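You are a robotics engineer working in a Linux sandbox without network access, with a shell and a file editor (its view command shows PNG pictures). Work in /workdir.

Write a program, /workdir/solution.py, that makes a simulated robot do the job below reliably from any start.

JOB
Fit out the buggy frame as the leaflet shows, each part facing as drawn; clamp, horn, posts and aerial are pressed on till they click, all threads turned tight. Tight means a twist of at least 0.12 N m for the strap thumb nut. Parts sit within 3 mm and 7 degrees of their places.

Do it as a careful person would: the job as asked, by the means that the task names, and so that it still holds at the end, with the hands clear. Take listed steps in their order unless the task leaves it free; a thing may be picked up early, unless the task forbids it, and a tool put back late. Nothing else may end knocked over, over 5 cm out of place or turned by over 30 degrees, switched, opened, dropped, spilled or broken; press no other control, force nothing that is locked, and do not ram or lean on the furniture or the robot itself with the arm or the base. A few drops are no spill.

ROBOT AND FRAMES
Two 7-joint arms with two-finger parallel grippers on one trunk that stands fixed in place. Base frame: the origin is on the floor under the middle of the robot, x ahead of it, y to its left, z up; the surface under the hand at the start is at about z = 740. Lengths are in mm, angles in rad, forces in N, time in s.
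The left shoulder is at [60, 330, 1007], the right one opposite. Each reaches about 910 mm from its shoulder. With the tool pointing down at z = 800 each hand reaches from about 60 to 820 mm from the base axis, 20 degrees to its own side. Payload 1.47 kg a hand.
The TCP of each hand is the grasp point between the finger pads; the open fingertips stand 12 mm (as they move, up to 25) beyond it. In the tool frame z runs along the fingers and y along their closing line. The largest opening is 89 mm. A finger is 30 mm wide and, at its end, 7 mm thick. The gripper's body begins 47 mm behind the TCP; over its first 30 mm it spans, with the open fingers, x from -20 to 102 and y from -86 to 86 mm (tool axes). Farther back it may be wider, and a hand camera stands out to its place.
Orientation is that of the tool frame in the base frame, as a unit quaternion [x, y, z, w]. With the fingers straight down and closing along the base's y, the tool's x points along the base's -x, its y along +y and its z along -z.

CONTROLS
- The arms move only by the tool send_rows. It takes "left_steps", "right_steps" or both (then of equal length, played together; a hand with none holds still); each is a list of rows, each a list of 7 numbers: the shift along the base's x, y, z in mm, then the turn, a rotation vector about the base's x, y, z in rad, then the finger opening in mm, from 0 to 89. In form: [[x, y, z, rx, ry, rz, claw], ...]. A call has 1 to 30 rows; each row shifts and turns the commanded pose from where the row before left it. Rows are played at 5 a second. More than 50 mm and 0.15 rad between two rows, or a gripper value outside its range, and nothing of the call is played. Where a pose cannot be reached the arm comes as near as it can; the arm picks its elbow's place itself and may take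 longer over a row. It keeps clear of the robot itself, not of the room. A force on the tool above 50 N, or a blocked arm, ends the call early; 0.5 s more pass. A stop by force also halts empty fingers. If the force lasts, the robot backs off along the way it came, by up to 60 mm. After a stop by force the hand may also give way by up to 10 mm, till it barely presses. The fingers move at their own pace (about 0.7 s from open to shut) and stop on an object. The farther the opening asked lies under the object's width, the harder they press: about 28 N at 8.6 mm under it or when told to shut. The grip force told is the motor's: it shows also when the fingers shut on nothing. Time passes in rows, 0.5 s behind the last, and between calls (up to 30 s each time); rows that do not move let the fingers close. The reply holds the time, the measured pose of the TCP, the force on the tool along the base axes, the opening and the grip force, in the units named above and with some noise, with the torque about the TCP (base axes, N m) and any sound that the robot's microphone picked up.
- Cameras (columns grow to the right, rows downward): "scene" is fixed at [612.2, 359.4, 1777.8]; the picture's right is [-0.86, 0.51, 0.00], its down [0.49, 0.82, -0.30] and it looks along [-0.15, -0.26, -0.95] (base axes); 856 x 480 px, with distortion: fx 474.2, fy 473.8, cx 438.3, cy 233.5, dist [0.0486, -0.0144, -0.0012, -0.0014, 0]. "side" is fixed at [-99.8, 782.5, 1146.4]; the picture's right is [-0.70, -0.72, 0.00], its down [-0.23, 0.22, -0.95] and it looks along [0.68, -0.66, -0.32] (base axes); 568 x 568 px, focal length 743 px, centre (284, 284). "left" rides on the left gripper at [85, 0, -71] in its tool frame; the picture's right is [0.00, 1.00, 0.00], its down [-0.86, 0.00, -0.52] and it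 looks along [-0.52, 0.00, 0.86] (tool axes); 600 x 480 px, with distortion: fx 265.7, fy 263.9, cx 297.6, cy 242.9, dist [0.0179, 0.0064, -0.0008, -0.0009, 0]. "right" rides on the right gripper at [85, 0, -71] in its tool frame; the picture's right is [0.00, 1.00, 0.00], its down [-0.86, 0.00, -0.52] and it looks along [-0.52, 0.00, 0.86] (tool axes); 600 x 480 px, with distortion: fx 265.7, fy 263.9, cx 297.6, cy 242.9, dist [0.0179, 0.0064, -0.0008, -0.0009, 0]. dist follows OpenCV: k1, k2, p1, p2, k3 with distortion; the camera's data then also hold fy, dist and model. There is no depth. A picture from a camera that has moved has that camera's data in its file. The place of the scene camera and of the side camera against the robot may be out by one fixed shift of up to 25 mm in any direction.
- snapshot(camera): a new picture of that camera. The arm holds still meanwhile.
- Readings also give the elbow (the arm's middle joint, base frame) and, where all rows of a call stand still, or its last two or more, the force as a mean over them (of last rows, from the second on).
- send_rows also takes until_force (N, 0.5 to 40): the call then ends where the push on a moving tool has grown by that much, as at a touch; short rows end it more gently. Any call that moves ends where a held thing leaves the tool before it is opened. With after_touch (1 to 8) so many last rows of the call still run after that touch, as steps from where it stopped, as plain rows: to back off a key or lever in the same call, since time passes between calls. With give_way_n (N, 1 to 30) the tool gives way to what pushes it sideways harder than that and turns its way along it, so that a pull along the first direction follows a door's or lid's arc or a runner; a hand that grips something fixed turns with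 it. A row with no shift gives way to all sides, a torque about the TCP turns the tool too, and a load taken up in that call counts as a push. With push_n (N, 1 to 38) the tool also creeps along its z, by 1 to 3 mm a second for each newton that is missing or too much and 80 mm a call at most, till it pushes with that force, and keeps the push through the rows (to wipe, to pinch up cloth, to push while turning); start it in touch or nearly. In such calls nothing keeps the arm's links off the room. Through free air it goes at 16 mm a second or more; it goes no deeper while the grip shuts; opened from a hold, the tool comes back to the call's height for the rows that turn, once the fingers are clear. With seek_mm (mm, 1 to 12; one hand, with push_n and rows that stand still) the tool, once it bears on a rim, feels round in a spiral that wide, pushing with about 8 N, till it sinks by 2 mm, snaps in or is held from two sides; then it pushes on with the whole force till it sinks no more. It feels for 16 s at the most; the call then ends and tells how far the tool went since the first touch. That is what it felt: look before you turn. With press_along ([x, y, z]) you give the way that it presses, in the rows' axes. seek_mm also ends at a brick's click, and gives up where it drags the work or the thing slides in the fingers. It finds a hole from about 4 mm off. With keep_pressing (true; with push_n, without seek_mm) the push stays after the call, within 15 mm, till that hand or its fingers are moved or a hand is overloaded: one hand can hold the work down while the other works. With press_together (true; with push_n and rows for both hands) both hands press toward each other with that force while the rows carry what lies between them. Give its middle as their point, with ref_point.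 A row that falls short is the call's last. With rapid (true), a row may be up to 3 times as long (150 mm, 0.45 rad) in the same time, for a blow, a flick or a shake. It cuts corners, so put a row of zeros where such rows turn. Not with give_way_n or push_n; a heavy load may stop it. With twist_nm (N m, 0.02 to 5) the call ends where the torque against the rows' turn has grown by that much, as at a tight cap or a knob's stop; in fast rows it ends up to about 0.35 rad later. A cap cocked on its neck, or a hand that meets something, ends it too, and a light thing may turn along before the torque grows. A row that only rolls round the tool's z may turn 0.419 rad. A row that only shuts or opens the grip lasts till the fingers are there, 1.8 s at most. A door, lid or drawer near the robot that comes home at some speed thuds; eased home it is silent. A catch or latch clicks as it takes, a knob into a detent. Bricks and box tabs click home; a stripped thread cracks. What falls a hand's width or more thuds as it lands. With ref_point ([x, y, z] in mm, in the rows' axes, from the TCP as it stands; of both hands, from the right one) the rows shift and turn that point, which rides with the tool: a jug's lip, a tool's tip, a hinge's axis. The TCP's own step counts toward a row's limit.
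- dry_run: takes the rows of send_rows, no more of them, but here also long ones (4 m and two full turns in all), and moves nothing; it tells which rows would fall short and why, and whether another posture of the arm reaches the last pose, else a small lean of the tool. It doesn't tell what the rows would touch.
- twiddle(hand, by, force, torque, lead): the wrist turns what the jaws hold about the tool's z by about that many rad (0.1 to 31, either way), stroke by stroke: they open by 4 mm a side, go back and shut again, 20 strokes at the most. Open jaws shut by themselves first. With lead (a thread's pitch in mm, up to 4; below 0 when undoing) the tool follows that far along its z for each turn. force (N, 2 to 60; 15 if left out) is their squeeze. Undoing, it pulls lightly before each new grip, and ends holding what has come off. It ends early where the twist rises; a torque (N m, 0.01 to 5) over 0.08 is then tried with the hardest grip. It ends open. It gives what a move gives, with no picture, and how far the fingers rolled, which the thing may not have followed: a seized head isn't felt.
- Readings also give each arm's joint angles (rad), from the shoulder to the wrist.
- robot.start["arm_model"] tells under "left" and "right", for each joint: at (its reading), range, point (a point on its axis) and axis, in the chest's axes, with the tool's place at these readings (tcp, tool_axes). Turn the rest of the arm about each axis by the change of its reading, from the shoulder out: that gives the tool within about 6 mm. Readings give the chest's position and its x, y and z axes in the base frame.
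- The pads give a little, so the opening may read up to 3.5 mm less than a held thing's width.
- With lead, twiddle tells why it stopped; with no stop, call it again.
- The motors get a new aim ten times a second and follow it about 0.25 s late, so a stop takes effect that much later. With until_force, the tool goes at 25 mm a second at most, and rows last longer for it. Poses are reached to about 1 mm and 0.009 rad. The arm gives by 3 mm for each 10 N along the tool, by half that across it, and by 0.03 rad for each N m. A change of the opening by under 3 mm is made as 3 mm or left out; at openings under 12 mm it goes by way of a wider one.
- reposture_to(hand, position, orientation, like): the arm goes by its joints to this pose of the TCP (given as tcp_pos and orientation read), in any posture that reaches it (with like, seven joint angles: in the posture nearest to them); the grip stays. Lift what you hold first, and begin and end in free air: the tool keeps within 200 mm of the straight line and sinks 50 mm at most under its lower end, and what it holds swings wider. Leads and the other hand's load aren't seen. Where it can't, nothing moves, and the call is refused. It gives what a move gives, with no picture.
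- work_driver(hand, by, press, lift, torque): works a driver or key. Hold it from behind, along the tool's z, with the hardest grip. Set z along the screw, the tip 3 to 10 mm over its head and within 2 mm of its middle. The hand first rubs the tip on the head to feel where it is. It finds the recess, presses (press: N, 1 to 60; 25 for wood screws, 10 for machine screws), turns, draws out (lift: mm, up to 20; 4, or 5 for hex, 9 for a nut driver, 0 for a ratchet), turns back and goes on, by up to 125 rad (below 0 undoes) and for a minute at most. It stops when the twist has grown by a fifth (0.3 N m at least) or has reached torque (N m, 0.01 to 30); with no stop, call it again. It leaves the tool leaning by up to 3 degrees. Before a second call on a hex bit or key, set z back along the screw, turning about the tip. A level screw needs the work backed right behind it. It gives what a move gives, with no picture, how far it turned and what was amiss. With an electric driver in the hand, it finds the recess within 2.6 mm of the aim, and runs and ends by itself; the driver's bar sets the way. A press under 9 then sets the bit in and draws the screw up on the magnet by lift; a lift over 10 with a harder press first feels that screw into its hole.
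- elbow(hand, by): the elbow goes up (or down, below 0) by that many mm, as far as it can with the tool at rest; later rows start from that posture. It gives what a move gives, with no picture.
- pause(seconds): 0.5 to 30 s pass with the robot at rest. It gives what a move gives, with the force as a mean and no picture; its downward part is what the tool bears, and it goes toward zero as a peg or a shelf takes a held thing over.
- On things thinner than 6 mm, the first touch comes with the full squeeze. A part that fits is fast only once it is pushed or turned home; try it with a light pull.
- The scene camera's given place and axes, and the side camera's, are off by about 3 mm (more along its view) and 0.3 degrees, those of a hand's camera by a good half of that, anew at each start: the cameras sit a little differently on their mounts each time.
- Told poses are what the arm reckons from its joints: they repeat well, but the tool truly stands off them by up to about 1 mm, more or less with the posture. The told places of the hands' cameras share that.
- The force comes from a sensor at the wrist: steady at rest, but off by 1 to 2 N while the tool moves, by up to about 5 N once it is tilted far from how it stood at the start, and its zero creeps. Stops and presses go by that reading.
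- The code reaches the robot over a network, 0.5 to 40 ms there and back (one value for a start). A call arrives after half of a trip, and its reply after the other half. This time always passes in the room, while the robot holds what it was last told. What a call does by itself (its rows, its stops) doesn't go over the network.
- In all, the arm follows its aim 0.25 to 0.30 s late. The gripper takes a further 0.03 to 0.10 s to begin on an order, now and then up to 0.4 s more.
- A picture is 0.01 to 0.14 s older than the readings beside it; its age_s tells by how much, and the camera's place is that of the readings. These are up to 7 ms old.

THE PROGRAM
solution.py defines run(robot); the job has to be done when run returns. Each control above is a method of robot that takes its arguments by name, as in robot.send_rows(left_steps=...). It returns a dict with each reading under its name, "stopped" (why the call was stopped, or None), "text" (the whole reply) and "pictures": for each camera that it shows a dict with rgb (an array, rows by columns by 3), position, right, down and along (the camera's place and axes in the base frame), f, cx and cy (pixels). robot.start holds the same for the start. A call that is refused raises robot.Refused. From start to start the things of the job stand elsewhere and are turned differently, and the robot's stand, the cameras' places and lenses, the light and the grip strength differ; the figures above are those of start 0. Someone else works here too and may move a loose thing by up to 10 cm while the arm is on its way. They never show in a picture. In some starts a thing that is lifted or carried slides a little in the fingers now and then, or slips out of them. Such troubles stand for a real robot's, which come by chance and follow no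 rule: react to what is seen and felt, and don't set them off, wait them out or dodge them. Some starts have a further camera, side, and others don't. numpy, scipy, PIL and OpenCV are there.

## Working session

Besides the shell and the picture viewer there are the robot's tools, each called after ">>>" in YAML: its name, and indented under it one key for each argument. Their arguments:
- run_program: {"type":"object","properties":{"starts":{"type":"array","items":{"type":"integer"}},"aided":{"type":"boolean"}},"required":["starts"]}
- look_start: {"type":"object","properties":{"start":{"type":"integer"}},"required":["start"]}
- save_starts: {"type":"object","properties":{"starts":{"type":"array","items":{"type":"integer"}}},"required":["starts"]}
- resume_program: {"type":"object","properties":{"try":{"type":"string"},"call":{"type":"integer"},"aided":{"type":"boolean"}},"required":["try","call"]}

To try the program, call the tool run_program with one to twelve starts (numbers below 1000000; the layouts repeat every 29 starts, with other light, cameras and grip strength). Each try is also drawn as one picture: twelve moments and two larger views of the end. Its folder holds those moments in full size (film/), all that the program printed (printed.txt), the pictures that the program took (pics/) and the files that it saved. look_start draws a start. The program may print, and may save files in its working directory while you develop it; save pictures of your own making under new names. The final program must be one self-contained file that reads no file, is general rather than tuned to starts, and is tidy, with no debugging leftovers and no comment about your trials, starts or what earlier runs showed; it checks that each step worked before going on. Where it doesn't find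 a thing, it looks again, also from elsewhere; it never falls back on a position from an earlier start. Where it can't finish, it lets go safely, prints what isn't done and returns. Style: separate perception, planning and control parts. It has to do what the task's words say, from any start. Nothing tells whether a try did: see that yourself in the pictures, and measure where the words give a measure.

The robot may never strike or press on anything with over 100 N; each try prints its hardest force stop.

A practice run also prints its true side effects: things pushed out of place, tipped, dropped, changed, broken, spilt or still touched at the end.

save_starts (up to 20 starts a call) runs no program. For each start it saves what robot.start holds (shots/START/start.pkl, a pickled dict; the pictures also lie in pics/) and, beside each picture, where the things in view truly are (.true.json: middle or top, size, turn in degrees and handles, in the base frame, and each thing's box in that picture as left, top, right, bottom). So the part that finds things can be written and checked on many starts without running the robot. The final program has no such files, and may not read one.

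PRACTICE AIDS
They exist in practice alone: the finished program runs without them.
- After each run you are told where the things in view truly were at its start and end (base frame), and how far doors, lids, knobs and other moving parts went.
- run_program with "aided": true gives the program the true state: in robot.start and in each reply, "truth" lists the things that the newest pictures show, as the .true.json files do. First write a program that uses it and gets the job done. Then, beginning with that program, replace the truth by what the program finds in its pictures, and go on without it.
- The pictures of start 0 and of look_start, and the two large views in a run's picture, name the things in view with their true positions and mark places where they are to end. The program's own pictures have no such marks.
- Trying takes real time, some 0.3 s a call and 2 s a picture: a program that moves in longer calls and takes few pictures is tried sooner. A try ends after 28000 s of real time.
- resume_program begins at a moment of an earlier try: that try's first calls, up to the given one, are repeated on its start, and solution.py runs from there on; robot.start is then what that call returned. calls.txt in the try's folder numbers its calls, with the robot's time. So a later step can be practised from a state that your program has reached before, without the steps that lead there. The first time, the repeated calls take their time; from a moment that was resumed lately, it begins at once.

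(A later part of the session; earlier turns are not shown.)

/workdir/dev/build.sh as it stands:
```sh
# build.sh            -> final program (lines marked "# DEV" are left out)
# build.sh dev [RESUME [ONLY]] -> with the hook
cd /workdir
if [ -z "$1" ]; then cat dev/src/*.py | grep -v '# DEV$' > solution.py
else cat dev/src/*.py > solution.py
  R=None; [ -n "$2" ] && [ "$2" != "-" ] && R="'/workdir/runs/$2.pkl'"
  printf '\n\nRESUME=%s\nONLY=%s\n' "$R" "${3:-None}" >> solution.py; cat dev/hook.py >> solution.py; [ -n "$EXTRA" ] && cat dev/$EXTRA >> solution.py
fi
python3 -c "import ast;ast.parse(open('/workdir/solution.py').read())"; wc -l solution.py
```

>>> resume_program:
  try: "043_start210"
  call: 181
  aided: true

```text
start 210: the program ran to its end; ended at 530 s after 178 calls; force stops 0; side effects: none; picture: runs/046_start210/film.png
truly, at the start (base frame, mm): buggy motor middle [475.0, 410.0, 758.0], turned 92.0 degrees; speed controller middle [559.0, 428.0, 751.0], turned -11.0 degrees; receiver middle [500.0, 321.0, 749.0], turned -175.0 degrees; steering servo middle [522.0, -220.0, 762.0], turned 103.0 degrees; drive pack middle [512.0, 190.0, 751.0], turned -90.0 degrees; pack strap middle [535.0, -9.0, 749.0], turned -86.0 degrees; front buffer middle [622.0, 315.0, 749.0], turned -91.0 degrees; buffer brace middle [451.0, -2.0, 748.0], turned 22.0 degrees; short red damper stay middle [750.0, -153.0, 767.0], turned -90.0 degrees; tall blue damper stay middle [750.0, -209.0, 774.0], turned -90.0 degrees; motor clamp middle [439.0, 239.0, 748.0], turned 52.0 degrees; strap thumb nut middle [443.0, -98.0, 746.0], turned 112.0 degrees; body post middle [638.0, -151.0, 778.0], turned -90.0 degrees; strap thumb nut middle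 [487.0, -134.0, 746.0], turned 78.0 degrees; body post middle [638.0, -211.0, 778.0], turned -90.0 degrees; servo horn middle [875.0, -267.0, 746.0], turned -30.0 degrees
truly, at the end (base frame, mm): buggy motor middle [718.0, 178.0, 762.0], turned -90.0 degrees; speed controller middle [716.0, 118.0, 755.0], turned 90.0 degrees; receiver middle [717.0, 75.0, 753.0], turned -90.0 degrees; steering servo middle [717.0, 32.0, 766.0], turned -90.0 degrees; drive pack middle [642.0, 106.0, 755.0], turned 90.0 degrees; pack strap middle [535.0, -9.0, 749.0], turned -86.0 degrees; front buffer middle [622.0, 315.0, 749.0], turned -91.0 degrees; buffer brace middle [451.0, -2.0, 748.0], turned 22.0 degrees; short red damper stay middle [750.0, -153.0, 767.0], turned -90.0 degrees; tall blue damper stay middle [750.0, -209.0, 774.0], turned -90.0 degrees; motor clamp middle [718.0, 172.0, 767.0], turned -90.0 degrees; strap thumb nut middle [443.0, -98.0, 746.0], turned 112.0 degrees; body post middle [638.0, -151.0, 778.0], turned -90.0 degrees; strap thumb nut middle [487.0, -134.0, 746.0], turned 78.0 degrees; body post middle [638.0, -211.0, 778.0], turned -90.0 degrees; servo horn middle [708.0, 22.0, 791.0], turned -87.0 degrees
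All parts are fitted.
```

```bash
cd /workdir; cut -c1-240 runs/046_start210/log.txt | tail -32
```

```text
== horn: left w13.9 last True square True cost 6.8 t=383.1 [33, 10] grip 14.1 False
weight 0.2 #12 held 0.82 -1.3 -0.1 -0.0 | -0.1 0.3 -0.0; TRUE [ 0.5 -1.4 -0. ] tilt 23/24 yaw 31.0/30
#13 frame 0.59 0.3 -0.1 -0.5 | 0.1 0.1 0.1; held 0.89 0.7 0.0 -0.0 | 0.4 1.9 0.5; TRUE [ 0.6 -1.   0.2] tilt 2/2 yaw -90.0/-90
#14 frame 0.58 0.3 0.0 -0.0 | 0.0 -0.0 -0.0; held 0.81 0.1 -0.0 -0.0 | -0.0 0.1 -0.0; TRUE [ 0.4 -1.1  0.2] tilt 1/0 yaw -89.0/-90
over [-0.4  0.2] down [-0.1  0.5  2.5]
(4N -0.1) (7N -0.3) (10N -0.3) press [-0.1 -0.1 -0.3] [-3.2, 1.0, 10.4] False
#15 frame 0.61 -0.0 0.4 -0.3 | -0.0 0.1 -0.1; seated 0.80 -0.9 -1.0 0.0 | 0.0 -0.0 3.5; TRUE [-0.3 -1.   0.5] tilt 6/0 yaw -87.0/-87
on crown [ 0.5 -0.4  2.6]
(3N 0.0) (6N -0.1) (9N -0.2) (12N -0.3) (15N -0.4) (18N -0.5) (20N -0.5) (23N -0.5) (26N -0.5) (29N -0.6) (31N -1.7 click) (33N -1.7 click) press [-0.2  0.  -1.7] [-3.9, 1.7, 33.1] True
#16 frame 0.59 0.2 -0.3 0.2 | 0.0 -0.0 0.1; TRUE [-0.4 -1.7  1.8] tilt 0/0 yaw -87.0/-90
<<state5 call 287 clock 435.2 real 338 cpu 28>>
#17 lying 0.75 0.7 -0.3 -0.1 | -0.0 0.0 0.4; TRUE [1.3 0.1 0.3] tilt 90/90 yaw 52.0/53
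== clamp: left w59.6 last False square True cost 8.2 t=443.8 [20, 70] grip 60.0 False
weight 0.6 #18 held 0.76 -0.2 0.0 0.1 | 0.1 2.2 -0.4; TRUE [ 0.8 -0.2  0.4] tilt 90/88 yaw 173.0/53
#19 held 0.70 -0.1 0.0 0.1 | -0.0 -1.0 0.4; TRUE [ 0.3 -0.4  0.7] tilt 2/1 yaw -121.0/59
put [-0.2 -0.7 -0.7]
#20 #21 rests 0.78 [-0.  0.  1.] TRUE [-0.2 -0.9  0.6] tilt 0/0 yaw -120.0/60
#22 lying 0.83 -0.3 -0.0 -0.2 | -0.0 0.0 0.5; TRUE [ 0.1 -0.9  0.8] tilt 0/0 yaw -120.0/60
== clamp: left w59.6 last True square True cost 0.9 t=477.5 [0, 0] grip 60.0 False
weight 0.9 #23 held 0.78 -0.4 -0.1 0.0 | 0.1 -0.0 -0.4; TRUE [1.2 0.5 1.3] tilt 0/0 yaw -120.0/-120
#24 frame 0.67 -0.8 -1.0 0.4 | -0.1 -0.0 -0.1; held 0.85 0.2 -0.1 0.1 | -0.2 -0.1 0.0; TRUE [0.5 0.3 1.3] tilt 0/0 yaw -91.0/-90
#25 frame 0.68 0.1 0.3 0.0 | -0.0 0.0 0.1; held 0.74 0.0 -0.2 0.1 | -0.3 1.4 -0.3; TRUE [ 0.9 -0.4  1.5] tilt 0/2 yaw -90.0/-89
#26 frame 0.68 0.2 0.1 -0.0 | -0.0 0.0 0.0; held 0.74 -0.0 -0.0 -0.0 | -0.1 -0.1 -0.1; TRUE [ 0.1 -0.7  0.7] tilt 2/1 yaw -91.0/-90
over [-0.  0.] down [-0.2  0.3  0.7]
(4N -0.1) (8N -0.2) (11N -0.3) press [ 0.1 -0.1 -0.3] [-2.9, 0.8, 11.0] False
#27 frame 0.66 -0.2 -0.3 -0.1 | -0.0 0.0 -0.1; seated 0.66 -0.3 0.5 -0.0 | 0.0 -0.0 0.3; TRUE [ 0.7 -0.1  0.4] tilt 0/0 yaw -90.0/-90
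on crown [0.2 0.  2.4]
(4N -0.1) (7N -0.2) (10N -0.2) (14N -0.3) (18N -0.3) (21N -0.4) (24N -0.4) (28N -0.5) (31N -1.4 click) (32N -1.4 click) press [-0.3  0.1 -1.4] [-4.5, 0.5, 31.7] True
#28 frame 0.69 0.4 2.0 -0.1 | 0.1 0.1 0.0; TRUE [ 0.  -1.7  0.5] tilt 0/0 yaw -90.0/-90
<<state6 call 356 clock 523.2 real 417 cpu 32>>

!! All parts are fitted. (call 359)
```

```bash
cd /workdir; bash dev/build.sh dev 043_start208/state15 '[16]'
```

```text
2557 solution.py
```

>>> resume_program:
  try: "043_start208"
  call: 731
  aided: true

```text
start 208: the program ran to its end; ended at 1385 s after 41 calls; force stops 0; side effects: none; picture: runs/047_start208/film.png
truly, at the start (base frame, mm): buggy motor middle [485.0, 250.0, 758.0], turned -53.0 degrees; speed controller middle [746.0, 294.0, 751.0], turned 60.0 degrees; receiver middle [424.0, 166.0, 749.0], turned -30.0 degrees; steering servo middle [359.0, -273.0, 762.0], turned -166.0 degrees; drive pack middle [344.0, 150.0, 751.0], turned -76.0 degrees; pack strap middle [444.0, -103.0, 749.0], turned -93.0 degrees; front buffer middle [491.0, 330.0, 749.0], turned 85.0 degrees; buffer brace middle [359.0, -111.0, 748.0], turned 144.0 degrees; short red damper stay middle [650.0, -253.0, 767.0], turned -90.0 degrees; tall blue damper stay middle [650.0, -309.0, 774.0], turned -90.0 degrees; motor clamp middle [443.0, 82.0, 748.0], turned 23.0 degrees; strap thumb nut middle [340.0, 34.0, 746.0], turned -115.0 degrees; body post middle [538.0, -251.0, 778.0], turned -90.0 degrees; strap thumb nut middle [428.0, -251.0, 746.0], turned -65.0 degrees; body post middle [538.0, -311.0, 778.0], turned -90.0 degrees; servo horn middle [567.0, -219.0, 746.0], turned -1.0 degrees
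truly, at the end (base frame, mm): buggy motor middle [613.0, 78.0, 762.0], turned -89.0 degrees; speed controller middle [612.0, 18.0, 755.0], turned 91.0 degrees; receiver middle [612.0, -24.0, 753.0], turned 91.0 degrees; steering servo middle [612.0, -68.0, 766.0], turned -89.0 degrees; drive pack middle [538.0, 5.0, 755.0], turned -89.0 degrees; pack strap middle [538.0, 5.0, 776.0], turned 91.0 degrees; front buffer middle [578.0, -183.0, 753.0], turned -89.0 degrees; buffer brace middle [578.0, -180.0, 770.0], turned -89.0 degrees; short red damper stay middle [578.0, -123.0, 789.0], turned -90.0 degrees; tall blue damper stay middle [574.0, 135.0, 796.0], turned 91.0 degrees; motor clamp middle [613.0, 72.0, 767.0], turned 91.0 degrees; strap thumb nut middle [537.0, 83.0, 779.0], turned -100.0 degrees; body post middle [606.0, -180.0, 797.0], turned -143.0 degrees; strap thumb nut middle [539.0, -73.0, 779.0], turned 115.0 degrees; body post middle [550.0, -181.0, 797.0], turned -117.0 degrees; servo horn middle [604.0, -78.0, 791.0], turned -90.0 degrees
All parts are fitted.
```

```bash
cd /workdir; cut -c1-240 runs/047_start208/log.txt | tail -32; cp solution.py dev/last_dev_build.py; bash dev/build.sh; awk 'length>120' solution.py; grep -c "note\|DEV" solution.py; python3 -m pyflakes solution.py 2>&1 | head; cp solution.py dev/final_v2.py
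```

```text
#0 lying 0.80 -1.8 -5.2 0.1 | -0.1 -0.0 179.8; 
#1 lying 0.83 -1.1 2.0 -0.0 | 0.0 -0.0 0.0; 
== aerial: right w3.0 last True square True cost 4.4 t=1342.3 [20, 19] grip 3.2 False
weight 0.3 #2 held 0.85 0.1 -0.1 -0.0 | 0.0 -0.0 0.0; 
#3 frame 0.65 -0.4 -2.9 -0.5 | -0.1 0.1 -0.0; held 0.94 1.0 0.2 -0.0 | -0.0 -2.5 -0.1; 
#4 frame 0.61 0.5 0.1 0.1 | -0.0 0.0 -0.1; held 0.93 -0.0 -0.0 -0.0 | 0.0 0.0 -0.0; 
over [-0.2 -0.2] down [-0.4  0.9  2.9]
(3N -0.1) (7N -0.3) (11N -0.5) (13N -0.4) (16N -1.7 click) (20N -1.7 click) press [-0.3  0.3 -1.7] [-5.6, 0.3, 20.5] True
#5 frame 0.76 -0.3 0.1 -0.1 | 0.0 -0.1 0.1; 
<<state16 call 764 clock 1375.6 real 1333 cpu 4>>
#6 frame 0.72 -0.2 1.0 -0.5 | 0.0 -0.0 0.0; seated 0.84 -0.0 1.9 -0.0 | -0.0 -0.0 -0.1; TRUE [-0.6  0.6  1.1] tilt 0/0 yaw 91.0/-89
#7 frame 0.54 -0.0 0.4 0.9 | 0.1 0.0 0.1; seated 0.92 -0.0 0.1 0.0 | 0.0 -0.0 -0.5; TRUE [0.6 0.9 1.8] tilt 0/1 yaw -90.0/-90

!! All parts are fitted. (call 772)
2431 solution.py
0
python3.13: No module named pyflakes
```

>>> run_program:
  starts: [211,212,213,214,215,216,217,218,219,220,221,222]
  aided: false

```text
start 211: the program ran to its end; ended at 1229 s after 742 calls; force stops 0; side effects: none; picture: runs/048_start211/film.png
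truly, at the start (base frame, mm): buggy motor middle [473.0, 221.0, 758.0], turned 107.0 degrees; speed controller middle [486.0, 131.0, 751.0], turned -100.0 degrees; receiver middle [822.0, 99.0, 749.0], turned -178.0 degrees; steering servo middle [464.0, -425.0, 762.0], turned 164.0 degrees; drive pack middle [433.0, -20.0, 751.0], turned -21.0 degrees; pack strap middle [384.0, -376.0, 749.0], turned -92.0 degrees; front buffer middle [586.0, 141.0, 749.0], turned -84.0 degrees; buffer brace middle [422.0, -250.0, 748.0], turned 92.0 degrees; short red damper stay middle [709.0, -335.0, 767.0], turned -89.0 degrees; tall blue damper stay middle [710.0, -391.0, 774.0], turned -89.0 degrees; motor clamp middle [608.0, 222.0, 748.0], turned 162.0 degrees; strap thumb nut middle [472.0, -328.0, 746.0], turned -171.0 degrees; body post middle [597.0, -335.0, 778.0], turned -89.0 degrees; strap thumb nut middle [396.0, -186.0, 746.0], turned 0.0 degrees; body post middle [598.0, -395.0, 778.0], turned -89.0 degrees; servo horn middle [412.0, -91.0, 746.0], turned 94.0 degrees
truly, at the end (base frame, mm): buggy motor middle [669.0, -22.0, 762.0], turned -90.0 degrees; speed controller middle [666.0, -83.0, 755.0], turned 90.0 degrees; receiver middle [666.0, -125.0, 753.0], turned 90.0 degrees; steering servo middle [667.0, -167.0, 766.0], turned -90.0 degrees; drive pack middle [592.0, -95.0, 755.0], turned 90.0 degrees; pack strap middle [384.0, -376.0, 749.0], turned -92.0 degrees; front buffer middle [586.0, 141.0, 749.0], turned -84.0 degrees; buffer brace middle [422.0, -250.0, 748.0], turned 92.0 degrees; short red damper stay middle [709.0, -335.0, 767.0], turned -89.0 degrees; tall blue damper stay middle [710.0, -391.0, 774.0], turned -89.0 degrees; motor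 clamp middle [608.0, 222.0, 748.0], turned 162.0 degrees; strap thumb nut middle [472.0, -328.0, 746.0], turned -171.0 degrees; body post middle [597.0, -335.0, 778.0], turned -89.0 degrees; strap thumb nut middle [396.0, -186.0, 746.0], turned 0.0 degrees; body post middle [598.0, -395.0, 778.0], turned -89.0 degrees; servo horn middle [627.0, -191.0, 754.0], turned 2.0 degrees
receiver: the receiver is not where it was
motor: the motor is not home
pack: the pack moved in the fingers
horn: the horn moved in the fingers
horn: the horn slipped
horn: the horn does not go into its seat
horn: the horn does not go into its seat
horn: the horn is not home
horn: there is no way to take the horn to its seat
horn: there is no way to take the horn to its seat
horn: there is no way to take the horn to its seat
horn: there is no way to take the horn to its seat
horn: there is no way to take the horn to its seat
horn: there is no way to take the horn to its seat
horn: there is no way to take the horn to its seat
horn: there is no way to take the horn to its seat
horn: there is no way to take the horn to its seat
Giving up: the horn could not be fitted.
Not done: horn, clamp, buffer, strap, brace, nut, tall stay, short stay, post, aerial.

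start 212: the program ran to its end; ended at 1265 s after 724 calls; force stops 0; side effects: none; picture: runs/048_start212/film.png
truly, at the start (base frame, mm): buggy motor middle [757.0, 237.0, 758.0], turned -9.0 degrees; speed controller middle [493.0, 347.0, 751.0], turned -124.0 degrees; receiver middle [349.0, 83.0, 749.0], turned -17.0 degrees; steering servo middle [373.0, -279.0, 762.0], turned 154.0 degrees; drive pack middle [423.0, 96.0, 751.0], turned -95.0 degrees; pack strap middle [451.0, -110.0, 749.0], turned -95.0 degrees; front buffer middle [568.0, 279.0, 749.0], turned 178.0 degrees; buffer brace middle [378.0, -37.0, 748.0], turned 45.0 degrees; short red damper stay middle [642.0, -241.0, 767.0], turned -91.0 degrees; tall blue damper stay middle [641.0, -297.0, 774.0], turned -91.0 degrees; motor clamp middle [425.0, 263.0, 748.0], turned 116.0 degrees; strap thumb nut middle [436.0, -425.0, 746.0], turned -160.0 degrees; body post middle [530.0, -237.0, 778.0], turned -91.0 degrees; strap thumb nut middle [569.0, -350.0, 746.0], turned -135.0 degrees; body post middle [528.0, -297.0, 778.0], turned -91.0 degrees; servo horn middle [501.0, -369.0, 746.0], turned -54.0 degrees
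truly, at the end (base frame, mm): buggy motor middle [619.0, 77.0, 762.0], turned -90.0 degrees; speed controller middle [615.0, 16.0, 755.0], turned 90.0 degrees; receiver middle [616.0, -26.0, 753.0], turned -90.0 degrees; steering servo middle [615.0, -69.0, 766.0], turned -90.0 degrees; drive pack middle [542.0, 3.0, 755.0], turned 90.0 degrees; pack strap middle [541.0, 4.0, 776.0], turned 90.0 degrees; front buffer middle [581.0, -185.0, 753.0], turned -90.0 degrees; buffer brace middle [581.0, -182.0, 770.0], turned 91.0 degrees; short red damper stay middle [580.0, -125.0, 789.0], turned -90.0 degrees; tall blue damper stay middle [579.0, 133.0, 796.0], turned 90.0 degrees; motor clamp middle [617.0, 70.0, 767.0], turned -89.0 degrees; strap thumb nut middle [541.0, 81.0, 779.0], turned -159.0 degrees; body post middle [609.0, -182.0, 797.0], turned 163.0 degrees; strap thumb nut middle [542.0, -75.0, 779.0], turned 121.0 degrees; body post middle [553.0, -183.0, 797.0], turned 121.0 degrees; servo horn middle [607.0, -80.0, 791.0], turned -88.0 degrees
controller: the controller slipped
motor: the motor is not home
short stay: the short stay moved in the fingers
All parts are fitted.

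start 213: the program ran to its end; ended at 1303 s after 929 calls; force stops 0; side effects: none; picture: runs/048_start213/film.png
truly, at the start (base frame, mm): buggy motor middle [759.0, 246.0, 758.0], turned 57.0 degrees; speed controller middle [549.0, 410.0, 751.0], turned -2.0 degrees; receiver middle [425.0, 240.0, 749.0], turned 165.0 degrees; steering servo middle [393.0, 77.0, 762.0], turned -102.0 degrees; drive pack middle [462.0, 131.0, 751.0], turned -82.0 degrees; pack strap middle [485.0, -48.0, 749.0], turned -89.0 degrees; front buffer middle [435.0, 339.0, 749.0], turned -135.0 degrees; buffer brace middle [401.0, -20.0, 748.0], turned -177.0 degrees; short red damper stay middle [726.0, -209.0, 767.0], turned -97.0 degrees; tall blue damper stay middle [720.0, -265.0, 774.0], turned -97.0 degrees; motor clamp middle [558.0, 316.0, 748.0], turned -47.0 degrees; strap thumb nut middle [456.0, -243.0, 746.0], turned -178.0 degrees; body post middle [615.0, -194.0, 778.0], turned -97.0 degrees; strap thumb nut middle [417.0, -173.0, 746.0], turned -58.0 degrees; body post middle [608.0, -254.0, 778.0], turned -97.0 degrees; servo horn middle [753.0, -24.0, 746.0], turned -95.0 degrees
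truly, at the end (base frame, mm): buggy motor middle [759.0, 246.0, 758.0], turned 57.0 degrees; speed controller middle [549.0, 410.0, 751.0], turned -2.0 degrees; receiver middle [425.0, 240.0, 749.0], turned 165.0 degrees; steering servo middle [215.0, -24.0, 56.0], turned 41.0 degrees; drive pack middle [462.0, 131.0, 751.0], turned -82.0 degrees; pack strap middle [485.0, -48.0, 749.0], turned -89.0 degrees; front buffer middle [435.0, 339.0, 749.0], turned -135.0 degrees; buffer brace middle [401.0, -20.0, 748.0], turned -177.0 degrees; short red damper stay middle [726.0, -209.0, 767.0], turned -97.0 degrees; tall blue damper stay middle [720.0, -265.0, 774.0], turned -97.0 degrees; motor clamp middle [558.0, 316.0, 748.0], turned -47.0 degrees; strap thumb nut middle [456.0, -243.0, 746.0], turned -178.0 degrees; body post middle [615.0, -194.0, 778.0], turned -97.0 degrees; strap thumb nut middle [417.0, -173.0, 746.0], turned -58.0 degrees; body post middle [608.0, -254.0, 778.0], turned -97.0 degrees; servo horn middle [753.0, -24.0, 746.0], turned -95.0 degrees
servo: the servo moved in the fingers
servo: the servo slipped
servo: the servo is not found
servo: the servo is not found
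servo: the servo is not found
servo: the servo is not found
servo: the servo is not found
servo: the servo is not found
servo: the servo is not found
servo: the servo is not found
servo: the servo is not found
servo: the servo is not found
servo: the servo is not found
servo: the servo is not found
servo: the servo is not found
servo: the servo is not found
servo: the servo is not found
servo: the servo is not found
Giving up: the servo could not be fitted.
Not done: servo, receiver, controller, motor, pack, horn, clamp, buffer, strap, brace, nut, tall stay, short stay, post, aerial.

start 214: the program ran to its end; ended at 1303 s after 763 calls; force stops 0; side effects: none; picture: runs/048_start214/film.png
truly, at the start (base frame, mm): buggy motor middle [758.0, 212.0, 761.0], turned -168.0 degrees; speed controller middle [423.0, 221.0, 751.0], turned 149.0 degrees; receiver middle [615.0, 211.0, 749.0], turned -58.0 degrees; steering servo middle [482.0, -318.0, 762.0], turned -120.0 degrees; drive pack middle [427.0, 58.0, 751.0], turned -96.0 degrees; pack strap middle [381.0, -202.0, 749.0], turned 89.0 degrees; front buffer middle [633.0, 110.0, 749.0], turned -88.0 degrees; buffer brace middle [473.0, -98.0, 748.0], turned 93.0 degrees; short red damper stay middle [744.0, -371.0, 767.0], turned -90.0 degrees; tall blue damper stay middle [744.0, -427.0, 774.0], turned -90.0 degrees; motor clamp middle [753.0, 115.0, 748.0], turned -1.0 degrees; strap thumb nut middle [433.0, -418.0, 746.0], turned -147.0 degrees; body post middle [632.0, -368.0, 778.0], turned -90.0 degrees; strap thumb nut middle [457.0, -255.0, 746.0], turned -117.0 degrees; body post middle [632.0, -428.0, 778.0], turned -90.0 degrees; servo horn middle [446.0, -369.0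, 746.0], turned 14.0 degrees
truly, at the end (base frame, mm): buggy motor middle [667.0, -22.0, 762.0], turned -91.0 degrees; speed controller middle [664.0, -83.0, 755.0], turned -90.0 degrees; receiver middle [664.0, -125.0, 753.0], turned 89.0 degrees; steering servo middle [664.0, -168.0, 766.0], turned -91.0 degrees; drive pack middle [590.0, -94.0, 755.0], turned -91.0 degrees; pack strap middle [591.0, -93.0, 776.0], turned -91.0 degrees; front buffer middle [627.0, -282.0, 753.0], turned -91.0 degrees; buffer brace middle [627.0, -280.0, 770.0], turned -90.0 degrees; short red damper stay middle [628.0, -222.0, 789.0], turned -91.0 degrees; tall blue damper stay middle [630.0, 36.0, 796.0], turned -91.0 degrees; motor clamp middle [667.0, -29.0, 767.0], turned -91.0 degrees; strap thumb nut middle [591.0, -16.0, 779.0], turned 91.0 degrees; body post middle [655.0, -280.0, 797.0], turned -2.0 degrees; strap thumb nut middle [590.0, -172.0, 779.0], turned -99.0 degrees; body post middle [599.0, -280.0, 797.0], turned 106.0 degrees; servo horn middle [655.0, -177.0, 791.0], turned -93.0 degrees
motor: the motor slipped
motor: the motor is not home
pack: the pack slipped
horn: the horn slipped
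post: the frame is not where it was
post: the post moved in the fingers
All parts are fitted.

start 215: the program ran to its end; ended at 1470 s after 910 calls; force stops 0; side effects: none; picture: runs/048_start215/film.png
truly, at the start (base frame, mm): buggy motor middle [651.0, 294.0, 758.0], turned -171.0 degrees; speed controller middle [681.0, 213.0, 751.0], turned 76.0 degrees; receiver middle [439.0, 233.0, 749.0], turned 86.0 degrees; steering servo middle [310.0, -287.0, 762.0], turned -136.0 degrees; drive pack middle [293.0, 98.0, 751.0], turned -81.0 degrees; pack strap middle [344.0, -78.0, 749.0], turned -84.0 degrees; front buffer middle [411.0, 161.0, 749.0], turned -83.0 degrees; buffer brace middle [270.0, -81.0, 748.0], turned 3.0 degrees; short red damper stay middle [559.0, -291.0, 767.0], turned -91.0 degrees; tall blue damper stay middle [558.0, -347.0, 774.0], turned -91.0 degrees; motor clamp middle [296.0, 255.0, 748.0], turned 102.0 degrees; strap thumb nut middle [238.0, -392.0, 746.0], turned -74.0 degrees; body post middle [447.0, -287.0, 778.0], turned -91.0 degrees; strap thumb nut middle [635.0, -331.0, 746.0], turned 75.0 degrees; body post middle [446.0, -347.0, 778.0], turned -91.0 degrees; servo horn middle [247.0, -239.0, 746.0], turned -137.0 degrees
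truly, at the end (base frame, mm): buggy motor middle [515.0, 22.0, 762.0], turned -88.0 degrees; speed controller middle [515.0, -39.0, 755.0], turned -88.0 degrees; receiver middle [516.0, -81.0, 753.0], turned -88.0 degrees; steering servo middle [518.0, -124.0, 766.0], turned -88.0 degrees; drive pack middle [441.0, -53.0, 755.0], turned -88.0 degrees; pack strap middle [442.0, -53.0, 776.0], turned 92.0 degrees; front buffer middle [486.0, -240.0, 753.0], turned -88.0 degrees; buffer brace middle [486.0, -238.0, 770.0], turned -88.0 degrees; short red damper stay middle [483.0, -180.0, 789.0], turned -88.0 degrees; tall blue damper stay middle [474.0, 77.0, 796.0], turned -88.0 degrees; motor clamp middle [515.0, 15.0, 767.0], turned 92.0 degrees; strap thumb nut middle [439.0, 24.0, 779.0], turned -54.0 degrees; body post middle [513.0, -237.0, 797.0], turned -46.0 degrees; strap thumb nut middle [444.0, -131.0, 779.0], turned -85.0 degrees; body post middle [457.0, -239.0, 797.0], turned 123.0 degrees; servo horn middle [509.0, -134.0, 791.0], turned -88.0 degrees
servo: the servo moved in the fingers
motor: the motor is not home
pack: the pack slipped
horn: the horn is not home
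clamp: the clamp does not go into its seat
clamp: the clamp moved in the fingers
All parts are fitted.

start 216: the program ran to its end; ended at 1116 s after 624 calls; force stops 0; side effects: none; picture: runs/048_start216/film.png
truly, at the start (base frame, mm): buggy motor middle [647.0, 205.0, 758.0], turned -169.0 degrees; speed controller middle [503.0, 236.0, 751.0], turned -35.0 degrees; receiver middle [383.0, 260.0, 749.0], turned 10.0 degrees; steering servo middle [301.0, -244.0, 762.0], turned 137.0 degrees; drive pack middle [338.0, 162.0, 751.0], turned -8.0 degrees; pack strap middle [410.0, -89.0, 749.0], turned -90.0 degrees; front buffer middle [404.0, 339.0, 749.0], turned -95.0 degrees; buffer brace middle [328.0, 3.0, 748.0], turned 127.0 degrees; short red damper stay middle [602.0, -263.0, 767.0], turned -87.0 degrees; tall blue damper stay middle [605.0, -319.0, 774.0], turned -87.0 degrees; motor clamp middle [533.0, 317.0, 748.0], turned -18.0 degrees; strap thumb nut middle [361.0, -175.0, 746.0], turned 138.0 degrees; body post middle [490.0, -267.0, 778.0], turned -87.0 degrees; strap thumb nut middle [682.0, -310.0, 746.0], turned -85.0 degrees; body post middle [493.0, -327.0, 778.0], turned -87.0 degrees; servo horn middle [290.0, -176.0, 746.0], turned 168.0 degrees
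truly, at the end (base frame, mm): buggy motor middle [572.0, 84.0, 762.0], turned -90.0 degrees; speed controller middle [570.0, 23.0, 755.0], turned 90.0 degrees; receiver middle [569.0, -19.0, 753.0], turned -90.0 degrees; steering servo middle [569.0, -62.0, 766.0], turned -90.0 degrees; drive pack middle [496.0, 11.0, 755.0], turned 90.0 degrees; pack strap middle [496.0, 11.0, 776.0], turned 90.0 degrees; front buffer middle [534.0, -177.0, 753.0], turned -90.0 degrees; buffer brace middle [533.0, -174.0, 770.0], turned -90.0 degrees; short red damper stay middle [534.0, -117.0, 789.0], turned -90.0 degrees; tall blue damper stay middle [534.0, 141.0, 796.0], turned -90.0 degrees; motor clamp middle [572.0, 77.0, 767.0], turned -90.0 degrees; strap thumb nut middle [496.0, -67.0, 779.0], turned -45.0 degrees; body post middle [562.0, -175.0, 797.0], turned -12.0 degrees; strap thumb nut middle [496.0, 89.0, 779.0], turned 140.0 degrees; body post middle [506.0, -175.0, 797.0], turned 167.0 degrees; servo horn middle [560.0, -73.0, 791.0], turned -89.0 degrees
motor: the motor is not where it was
motor: the motor is not home
All parts are fitted.

start 217: the program ran to its end; ended at 1814 s after 1119 calls; force stops 0; side effects: none; picture: runs/048_start217/film.png
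truly, at the start (base frame, mm): buggy motor middle [370.0, 343.0, 758.0], turned 178.0 degrees; speed controller middle [354.0, 289.0, 751.0], turned -6.0 degrees; receiver middle [242.0, 59.0, 749.0], turned -63.0 degrees; steering servo middle [318.0, -202.0, 762.0], turned 16.0 degrees; drive pack middle [287.0, 204.0, 751.0], turned 21.0 degrees; pack strap middle [243.0, -165.0, 749.0], turned -96.0 degrees; front buffer middle [439.0, 209.0, 749.0], turned -97.0 degrees; buffer brace middle [296.0, -18.0, 748.0], turned -78.0 degrees; short red damper stay middle [551.0, -250.0, 767.0], turned -91.0 degrees; tall blue damper stay middle [550.0, -306.0, 774.0], turned -91.0 degrees; motor clamp middle [320.0, 87.0, 748.0], turned -70.0 degrees; strap thumb nut middle [272.0, -307.0, 746.0], turned -9.0 degrees; body post middle [439.0, -247.0, 778.0], turned -91.0 degrees; strap thumb nut middle [303.0, -359.0, 746.0], turned 59.0 degrees; body post middle [438.0, -307.0, 778.0], turned -91.0 degrees; servo horn middle [711.0, -239.0, 746.0], turned -132.0 degrees
truly, at the end (base frame, mm): buggy motor middle [526.0, 118.0, 762.0], turned -50.0 degrees; speed controller middle [564.0, 71.0, 755.0], turned -49.0 degrees; receiver middle [591.0, 40.0, 753.0], turned 131.0 degrees; steering servo middle [619.0, 7.0, 766.0], turned -49.0 degrees; drive pack middle [516.0, 14.0, 755.0], turned -49.0 degrees; pack strap middle [515.0, 14.0, 776.0], turned 131.0 degrees; front buffer middle [667.0, -104.0, 753.0], turned -48.0 degrees; buffer brace middle [666.0, -102.0, 770.0], turned 131.0 degrees; short red damper stay middle [628.0, -58.0, 789.0], turned 131.0 degrees; tall blue damper stay middle [425.0, 173.0, 745.0], turned -49.0 degrees; motor clamp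 middle [530.0, 114.0, 767.0], turned -49.0 degrees; strap thumb nut middle [566.0, -45.0, 779.0], turned -99.0 degrees; body post middle [687.0, -84.0, 797.0], turned 130.0 degrees; strap thumb nut middle [464.0, 73.0, 779.0], turned -74.0 degrees; body post middle [644.0, -120.0, 797.0], turned -51.0 degrees; servo horn middle [619.0, -6.0, 791.0], turned -50.0 degrees
motor: the motor is not home
tall stay: the fingers missed the tall stay
tall stay: the fingers missed the tall stay
tall stay: the fingers missed the tall stay
tall stay: the fingers missed the tall stay
tall stay: the fingers missed the tall stay
tall stay: the fingers missed the tall stay
tall stay: the fingers missed the tall stay
tall stay: the fingers missed the tall stay
tall stay: the fingers missed the tall stay
tall stay: the fingers missed the tall stay
tall stay: the fingers missed the tall stay
tall stay: the fingers missed the tall stay
tall stay: the fingers missed the tall stay
tall stay: the fingers missed the tall stay
tall stay: the frame is not where it was
tall stay: the frame is not where it was
tall stay: the frame is not where it was
tall stay: the tall stay is not home
Giving up: the tall stay could not be fitted.
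Not done: tall stay, short stay.

start 218: the program ran to its end; ended at 1203 s after 665 calls; force stops 0; side effects: none; picture: runs/048_start218/film.png
truly, at the start (base frame, mm): buggy motor middle [698.0, 374.0, 758.0], turned 129.0 degrees; speed controller middle [417.0, 447.0, 751.0], turned 40.0 degrees; receiver middle [323.0, 364.0, 749.0], turned -173.0 degrees; steering servo middle [334.0, -27.0, 762.0], turned -158.0 degrees; drive pack middle [362.0, 190.0, 751.0], turned -90.0 degrees; pack strap middle [303.0, 168.0, 749.0], turned -81.0 degrees; front buffer middle [469.0, 323.0, 749.0], turned -110.0 degrees; buffer brace middle [300.0, 47.0, 748.0], turned -85.0 degrees; short red damper stay middle [606.0, -138.0, 767.0], turned -89.0 degrees; tall blue damper stay middle [608.0, -194.0, 774.0], turned -89.0 degrees; motor clamp middle [411.0, 229.0, 748.0], turned 180.0 degrees; strap thumb nut middle [307.0, -177.0, 746.0], turned -140.0 degrees; body post middle [494.0, -139.0, 778.0], turned -89.0 degrees; strap thumb nut middle [394.0, -74.0, 746.0], turned -20.0 degrees; body post middle [496.0, -199.0, 778.0], turned -89.0 degrees; servo horn middle [763.0, -254.0, 746.0], turned -63.0 degrees
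truly, at the end (base frame, mm): buggy motor middle [566.0, 179.0, 762.0], turned -90.0 degrees; speed controller middle [563.0, 118.0, 755.0], turned 90.0 degrees; receiver middle [563.0, 76.0, 753.0], turned -90.0 degrees; steering servo middle [563.0, 33.0, 766.0], turned -90.0 degrees; drive pack middle [489.0, 106.0, 755.0], turned -90.0 degrees; pack strap middle [490.0, 106.0, 776.0], turned 90.0 degrees; front buffer middle [526.0, -82.0, 753.0], turned -91.0 degrees; buffer brace middle [526.0, -80.0, 770.0], turned 89.0 degrees; short red damper stay middle [526.0, -22.0, 789.0], turned 90.0 degrees; tall blue damper stay middle [528.0, 236.0, 796.0], turned -91.0 degrees; motor clamp middle [565.0, 172.0, 767.0], turned -90.0 degrees; strap thumb nut middle [490.0, 185.0, 779.0], turned -43.0 degrees; body post middle [554.0, -80.0, 797.0], turned 122.0 degrees; strap thumb nut middle [489.0, 29.0, 779.0], turned 163.0 degrees; body post middle [498.0, -79.0, 797.0], turned -88.0 degrees; servo horn middle [554.0, 23.0, 791.0], turned -91.0 degrees
motor: the motor is not home
horn: the horn slipped
horn: the horn is not home
short stay: the short stay slipped
All parts are fitted.

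start 219: the program ran to its end; ended at 1776 s after 1194 calls; force stops 2, the hardest at 71 N; side effects: rp cell0 was pushed out of place; picture: runs/048_start219/film.png
truly, at the start (base frame, mm): buggy motor middle [435.0, 236.0, 758.0], turned 138.0 degrees; speed controller middle [398.0, -17.0, 751.0], turned 79.0 degrees; receiver middle [321.0, -26.0, 749.0], turned -26.0 degrees; steering servo middle [309.0, -302.0, 762.0], turned 73.0 degrees; drive pack middle [340.0, 71.0, 751.0], turned 20.0 degrees; pack strap middle [397.0, -142.0, 749.0], turned -97.0 degrees; front buffer middle [508.0, 157.0, 749.0], turned -86.0 degrees; buffer brace middle [333.0, -152.0, 748.0], turned -171.0 degrees; short red damper stay middle [607.0, -291.0, 767.0], turned -84.0 degrees; tall blue damper stay middle [613.0, -347.0, 774.0], turned -84.0 degrees; motor clamp middle [795.0, 235.0, 748.0], turned -101.0 degrees; strap thumb nut middle [357.0, -258.0, 746.0], turned 98.0 degrees; body post middle [496.0, -300.0, 778.0], turned -84.0 degrees; strap thumb nut middle [296.0, -77.0, 746.0], turned 85.0 degrees; body post middle [502.0, -360.0, 778.0], turned -84.0 degrees; servo horn middle [351.0, -295.0, 746.0], turned 118.0 degrees
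truly, at the end (base frame, mm): buggy motor middle [509.0, -12.0, 762.0], turned -109.0 degrees; speed controller middle [487.0, -68.0, 755.0], turned 71.0 degrees; receiver middle [473.0, -108.0, 753.0], turned -109.0 degrees; steering servo middle [459.0, -149.0, 766.0], turned -109.0 degrees; drive pack middle [413.0, -56.0, 755.0], turned -109.0 degrees; pack strap middle [413.0, -55.0, 776.0], turned 71.0 degrees; front buffer middle [388.0, -246.0, 753.0], turned -109.0 degrees; buffer brace middle [388.0, -244.0, 770.0], turned -109.0 degrees; short red damper stay middle [607.0, -291.0, 767.0], turned -84.0 degrees; tall blue damper stay middle [613.0, -347.0, 774.0], turned -84.0 degrees; motor clamp middle [506.0, -17.0, 767.0], turned -109.0 degrees; strap thumb nut middle [388.0, -129.0, 779.0], turned 129.0 degrees; body post middle [496.0, -300.0, 778.0], turned -84.0 degrees; strap thumb nut middle [386.0, -131.0, 791.0], turned 89.0 degrees; body post middle [502.0, -360.0, 778.0], turned -84.0 degrees; servo horn middle [448.0, -156.0, 791.0], turned -108.0 degrees
motor: the motor is not where it was
horn: the horn is not home
nut: the nut does not go into its seat
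nut: the right hand fell short
nut: the frame is not where it was
nut: the nut is no longer square in the fingers
nut: the nut moved in the fingers
nut: the nut is no longer square in the fingers
nut: the nut is no longer square in the fingers
nut: the nut is no longer square in the fingers
nut: there is no way to take the nut to its seat
nut: the left hand fell short
nut: the frame is not where it was
nut: the nut moved in the fingers
nut: there is no way to take the nut to its seat
nut: there is no way to take the nut to its seat
nut: there is no way to take the nut to its seat
nut: there is no way to take the nut to its seat
nut: there is no way to take the nut to its seat
Giving up: the nut could not be fitted.
Not done: nut, tall stay, short stay, post, aerial.

start 220: the program ran to its end; ended at 1395 s after 823 calls; force stops 0; side effects: none; picture: runs/048_start220/film.png
truly, at the start (base frame, mm): buggy motor middle [808.0, 160.0, 758.0], turned -176.0 degrees; speed controller middle [383.0, 207.0, 751.0], turned 85.0 degrees; receiver middle [293.0, 67.0, 749.0], turned 124.0 degrees; steering servo middle [713.0, -451.0, 762.0], turned 4.0 degrees; drive pack middle [373.0, 3.0, 751.0], turned -88.0 degrees; pack strap middle [398.0, -192.0, 749.0], turned -93.0 degrees; front buffer middle [537.0, 108.0, 749.0], turned -94.0 degrees; buffer brace middle [338.0, -170.0, 748.0], turned 179.0 degrees; short red damper stay middle [600.0, -353.0, 767.0], turned -90.0 degrees; tall blue damper stay middle [600.0, -409.0, 774.0], turned -90.0 degrees; motor clamp middle [495.0, 212.0, 748.0], turned 51.0 degrees; strap thumb nut middle [549.0, -460.0, 746.0], turned 78.0 degrees; body post middle [488.0, -351.0, 778.0], turned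 -90.0 degrees; strap thumb nut middle [299.0, -84.0, 746.0], turned 60.0 degrees; body post middle [488.0, -411.0, 778.0], turned -90.0 degrees; servo horn middle [395.0, -314.0, 746.0], turned -7.0 degrees
truly, at the end (base frame, mm): buggy motor middle [564.0, -25.0, 762.0], turned -90.0 degrees; speed controller middle [561.0, -85.0, 755.0], turned 90.0 degrees; receiver middle [562.0, -128.0, 753.0], turned -90.0 degrees; steering servo middle [562.0, -170.0, 766.0], turned -90.0 degrees; drive pack middle [488.0, -98.0, 755.0], turned -90.0 degrees; pack strap middle [488.0, -97.0, 776.0], turned 90.0 degrees; front buffer middle [526.0, -286.0, 753.0], turned -90.0 degrees; buffer brace middle [525.0, -283.0, 770.0], turned -90.0 degrees; short red damper stay middle [526.0, -226.0, 789.0], turned 90.0 degrees; tall blue damper stay middle [525.0, 33.0, 796.0], turned -90.0 degrees; motor clamp middle [564.0, -32.0, 767.0], turned -90.0 degrees; strap thumb nut middle [488.0, -20.0, 779.0], turned -173.0 degrees; body post middle [553.0, -284.0, 797.0], turned 166.0 degrees; strap thumb nut middle [487.0, -176.0, 779.0], turned 62.0 degrees; body post middle [497.0, -284.0, 797.0], turned 137.0 degrees; servo horn middle [553.0, -181.0, 791.0], turned -86.0 degrees
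servo: the fingers missed the servo
servo: the fingers missed the servo
servo: the fingers missed the servo
servo: the servo is not found
servo: the fingers missed the servo
servo: the servo is not found
controller: the controller moved in the fingers
motor: the motor slipped
motor: the motor slipped
aerial: the aerial moved in the fingers
All parts are fitted.

start 221: the program ran to its end; ended at 1176 s after 675 calls; force stops 0; side effects: none; picture: runs/048_start221/film.png
truly, at the start (base frame, mm): buggy motor middle [832.0, 233.0, 758.0], turned -5.0 degrees; speed controller middle [497.0, 342.0, 751.0], turned -84.0 degrees; receiver middle [430.0, -14.0, 749.0], turned -105.0 degrees; steering servo middle [427.0, -149.0, 762.0], turned 149.0 degrees; drive pack middle [439.0, 99.0, 751.0], turned 84.0 degrees; pack strap middle [491.0, -76.0, 749.0], turned -90.0 degrees; front buffer middle [555.0, 219.0, 749.0], turned -93.0 degrees; buffer brace middle [435.0, -259.0, 748.0], turned -108.0 degrees; short red damper stay middle [700.0, -253.0, 767.0], turned -90.0 degrees; tall blue damper stay middle [700.0, -309.0, 774.0], turned -90.0 degrees; motor clamp middle [425.0, 284.0, 748.0], turned 146.0 degrees; strap thumb nut middle [462.0, -352.0, 746.0], turned 56.0 degrees; body post middle [588.0, -251.0, 778.0], turned -90.0 degrees; strap thumb nut middle [791.0, -291.0, 746.0], turned -76.0 degrees; body post middle [588.0, -311.0, 778.0], turned -90.0 degrees; servo horn middle [552.0, -344.0, 749.0], turned 144.0 degrees
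truly, at the end (base frame, mm): buggy motor middle [663.0, 80.0, 762.0], turned -90.0 degrees; speed controller middle [661.0, 19.0, 755.0], turned -89.0 degrees; receiver middle [661.0, -22.0, 753.0], turned 91.0 degrees; steering servo middle [661.0, -66.0, 766.0], turned -90.0 degrees; drive pack middle [586.0, 6.0, 755.0], turned 91.0 degrees; pack strap middle [587.0, 6.0, 776.0], turned 91.0 degrees; front buffer middle [626.0, -181.0, 753.0], turned -90.0 degrees; buffer brace middle [626.0, -179.0, 770.0], turned -90.0 degrees; short red damper stay middle [625.0, -121.0, 789.0], turned -89.0 degrees; tall blue damper stay middle [623.0, 137.0, 796.0], turned -89.0 degrees; motor clamp middle [662.0, 73.0, 767.0], turned -89.0 degrees; strap thumb nut middle [586.0, 85.0, 779.0], turned -140.0 degrees; body post middle [598.0, -179.0, 797.0], turned -76.0 degrees; strap thumb nut middle [587.0, -71.0, 779.0], turned -56.0 degrees; body post middle [654.0, -179.0, 797.0], turned -132.0 degrees; servo horn middle [652.0, -76.0, 791.0], turned -89.0 degrees
servo: the servo moved in the fingers
clamp: the clamp slipped
post: the post is no longer square in the fingers
aerial: the aerial moved in the fingers
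All parts are fitted.

start 222: the program ran to its end; ended at 1304 s after 725 calls; force stops 0; side effects: none; picture: runs/048_start222/film.png
truly, at the start (base frame, mm): buggy motor middle [628.0, 249.0, 758.0], turned -56.0 degrees; speed controller middle [385.0, 281.0, 751.0], turned 125.0 degrees; receiver middle [244.0, -3.0, 749.0], turned -154.0 degrees; steering servo middle [292.0, -213.0, 762.0], turned -88.0 degrees; drive pack middle [306.0, 101.0, 751.0], turned -135.0 degrees; pack strap middle [331.0, -86.0, 749.0], turned -86.0 degrees; front buffer middle [455.0, 220.0, 749.0], turned -175.0 degrees; buffer brace middle [286.0, -115.0, 748.0], turned -1.0 degrees; short red damper stay middle [550.0, -303.0, 767.0], turned -90.0 degrees; tall blue damper stay middle [550.0, -359.0, 774.0], turned -90.0 degrees; motor clamp middle [273.0, 221.0, 748.0], turned -109.0 degrees; strap thumb nut middle [293.0, -300.0, 746.0], turned 72.0 degrees; body post middle [438.0, -301.0, 778.0], turned -90.0 degrees; strap thumb nut middle [512.0, -401.0, 746.0], turned 173.0 degrees; body post middle [438.0, -361.0, 778.0], turned -90.0 degrees; servo horn middle [634.0, -317.0, 746.0], turned 96.0 degrees
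truly, at the end (base frame, mm): buggy motor middle [519.0, 32.0, 762.0], turned -90.0 degrees; speed controller middle [516.0, -28.0, 755.0], turned -90.0 degrees; receiver middle [516.0, -70.0, 753.0], turned 90.0 degrees; steering servo middle [515.0, -113.0, 766.0], turned -90.0 degrees; drive pack middle [442.0, -40.0, 755.0], turned 89.0 degrees; pack strap middle [441.0, -40.0, 776.0], turned 90.0 degrees; front buffer middle [478.0, -228.0, 753.0], turned -90.0 degrees; buffer brace middle [478.0, -226.0, 770.0], turned -90.0 degrees; short red damper stay middle [479.0, -167.0, 789.0], turned 90.0 degrees; tall blue damper stay middle [480.0, 91.0, 796.0], turned -91.0 degrees; motor clamp middle [518.0, 26.0, 767.0], turned -90.0 degrees; strap thumb nut middle [441.0, -117.0, 779.0], turned -83.0 degrees; body post middle [506.0, -226.0, 797.0], turned 135.0 degrees; strap thumb nut middle [442.0, 39.0, 779.0], turned 34.0 degrees; body post middle [450.0, -225.0, 797.0], turned 91.0 degrees; servo horn middle [506.0, -123.0, 791.0], turned -92.0 degrees
motor: the motor moved in the fingers
horn: the horn is not home
aerial: the aerial moved in the fingers
All parts are fitted.
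```

```bash
cd /workdir; ls runs/048_start211 | head; ls runs/048_start211/pics | wc -l; cat dev/strip.py; head -3 runs/048_start219/calls.txt; grep -v "send_rows$\|snapshot$\|dry_run$" runs/048_start219/calls.txt | cut -c1-150 | head -40
```

```text
calls.txt
film
film.png
pics
printed.txt
solution.py
276
"""strip.py RUNDIR from to: the program's pictures (by order) as one sheet"""
import sys,glob,os,numpy as np,cv2
P=sorted(glob.glob(f'runs/{sys.argv[1]}/pics/*.png'),key=lambda p:int(os.path.basename(p).split('_')[0]))[int(sys.argv[2]):int(sys.argv[3]) or None]
W=int(os.environ.get('SIZE',300)); C=int(os.environ.get('COLS',5)); T=[]
for p in P:
    im=cv2.resize(cv2.imread(p),(W,W*4//5),interpolation=cv2.INTER_AREA); cv2.putText(im,os.path.basename(p)[:-4],(3,16),0,0.55,(0,255,255),2); T.append(im)
while len(T)%C: T.append(T[0]*0)
cv2.imwrite('out/strip.png',np.vstack([np.hstack(T[i:i+C]) for i in range(0,len(T),C)]))
1 1.4 s elbow
2 8.0 s send_rows
3 12.7 s send_rows
1 1.4 s elbow
22 45.2 s elbow
117 181.4 s elbow
164 242.8 s elbow
174 254.4 s elbow
218 311.7 s elbow
275 383.2 s elbow
293 410.7 s elbow
297 413.4 s elbow
303 426.8 s elbow
313 438.8 s elbow
371 508.7 s elbow
465 622.6 s elbow
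504 666.1 s elbow
508 672.4 s elbow
598 778.4 s elbow
643 902.2 s twiddle
646 978.3 s twiddle
651 984.0 s elbow
655 986.4 s elbow
668 1010.0 s elbow
672 1018.9 s elbow
688 1047.9 s elbow
692 1050.7 s elbow
696 1061.0 s elbow
729 1101.6 s elbow
733 1106.2 s elbow
750 1130.5 s elbow
754 1136.2 s reposture_to
826 1250.5 s elbow
839 1269.9 s elbow
969 1450.4 s elbow
973 1452.3 s elbow
977 1460.6 s elbow
987 1471.1 s elbow
997 1483.1 s elbow
1001 1485.1 s elbow
1006 1489.8 s elbow
1063 1545.3 s elbow
1067 1547.8 s elbow
```

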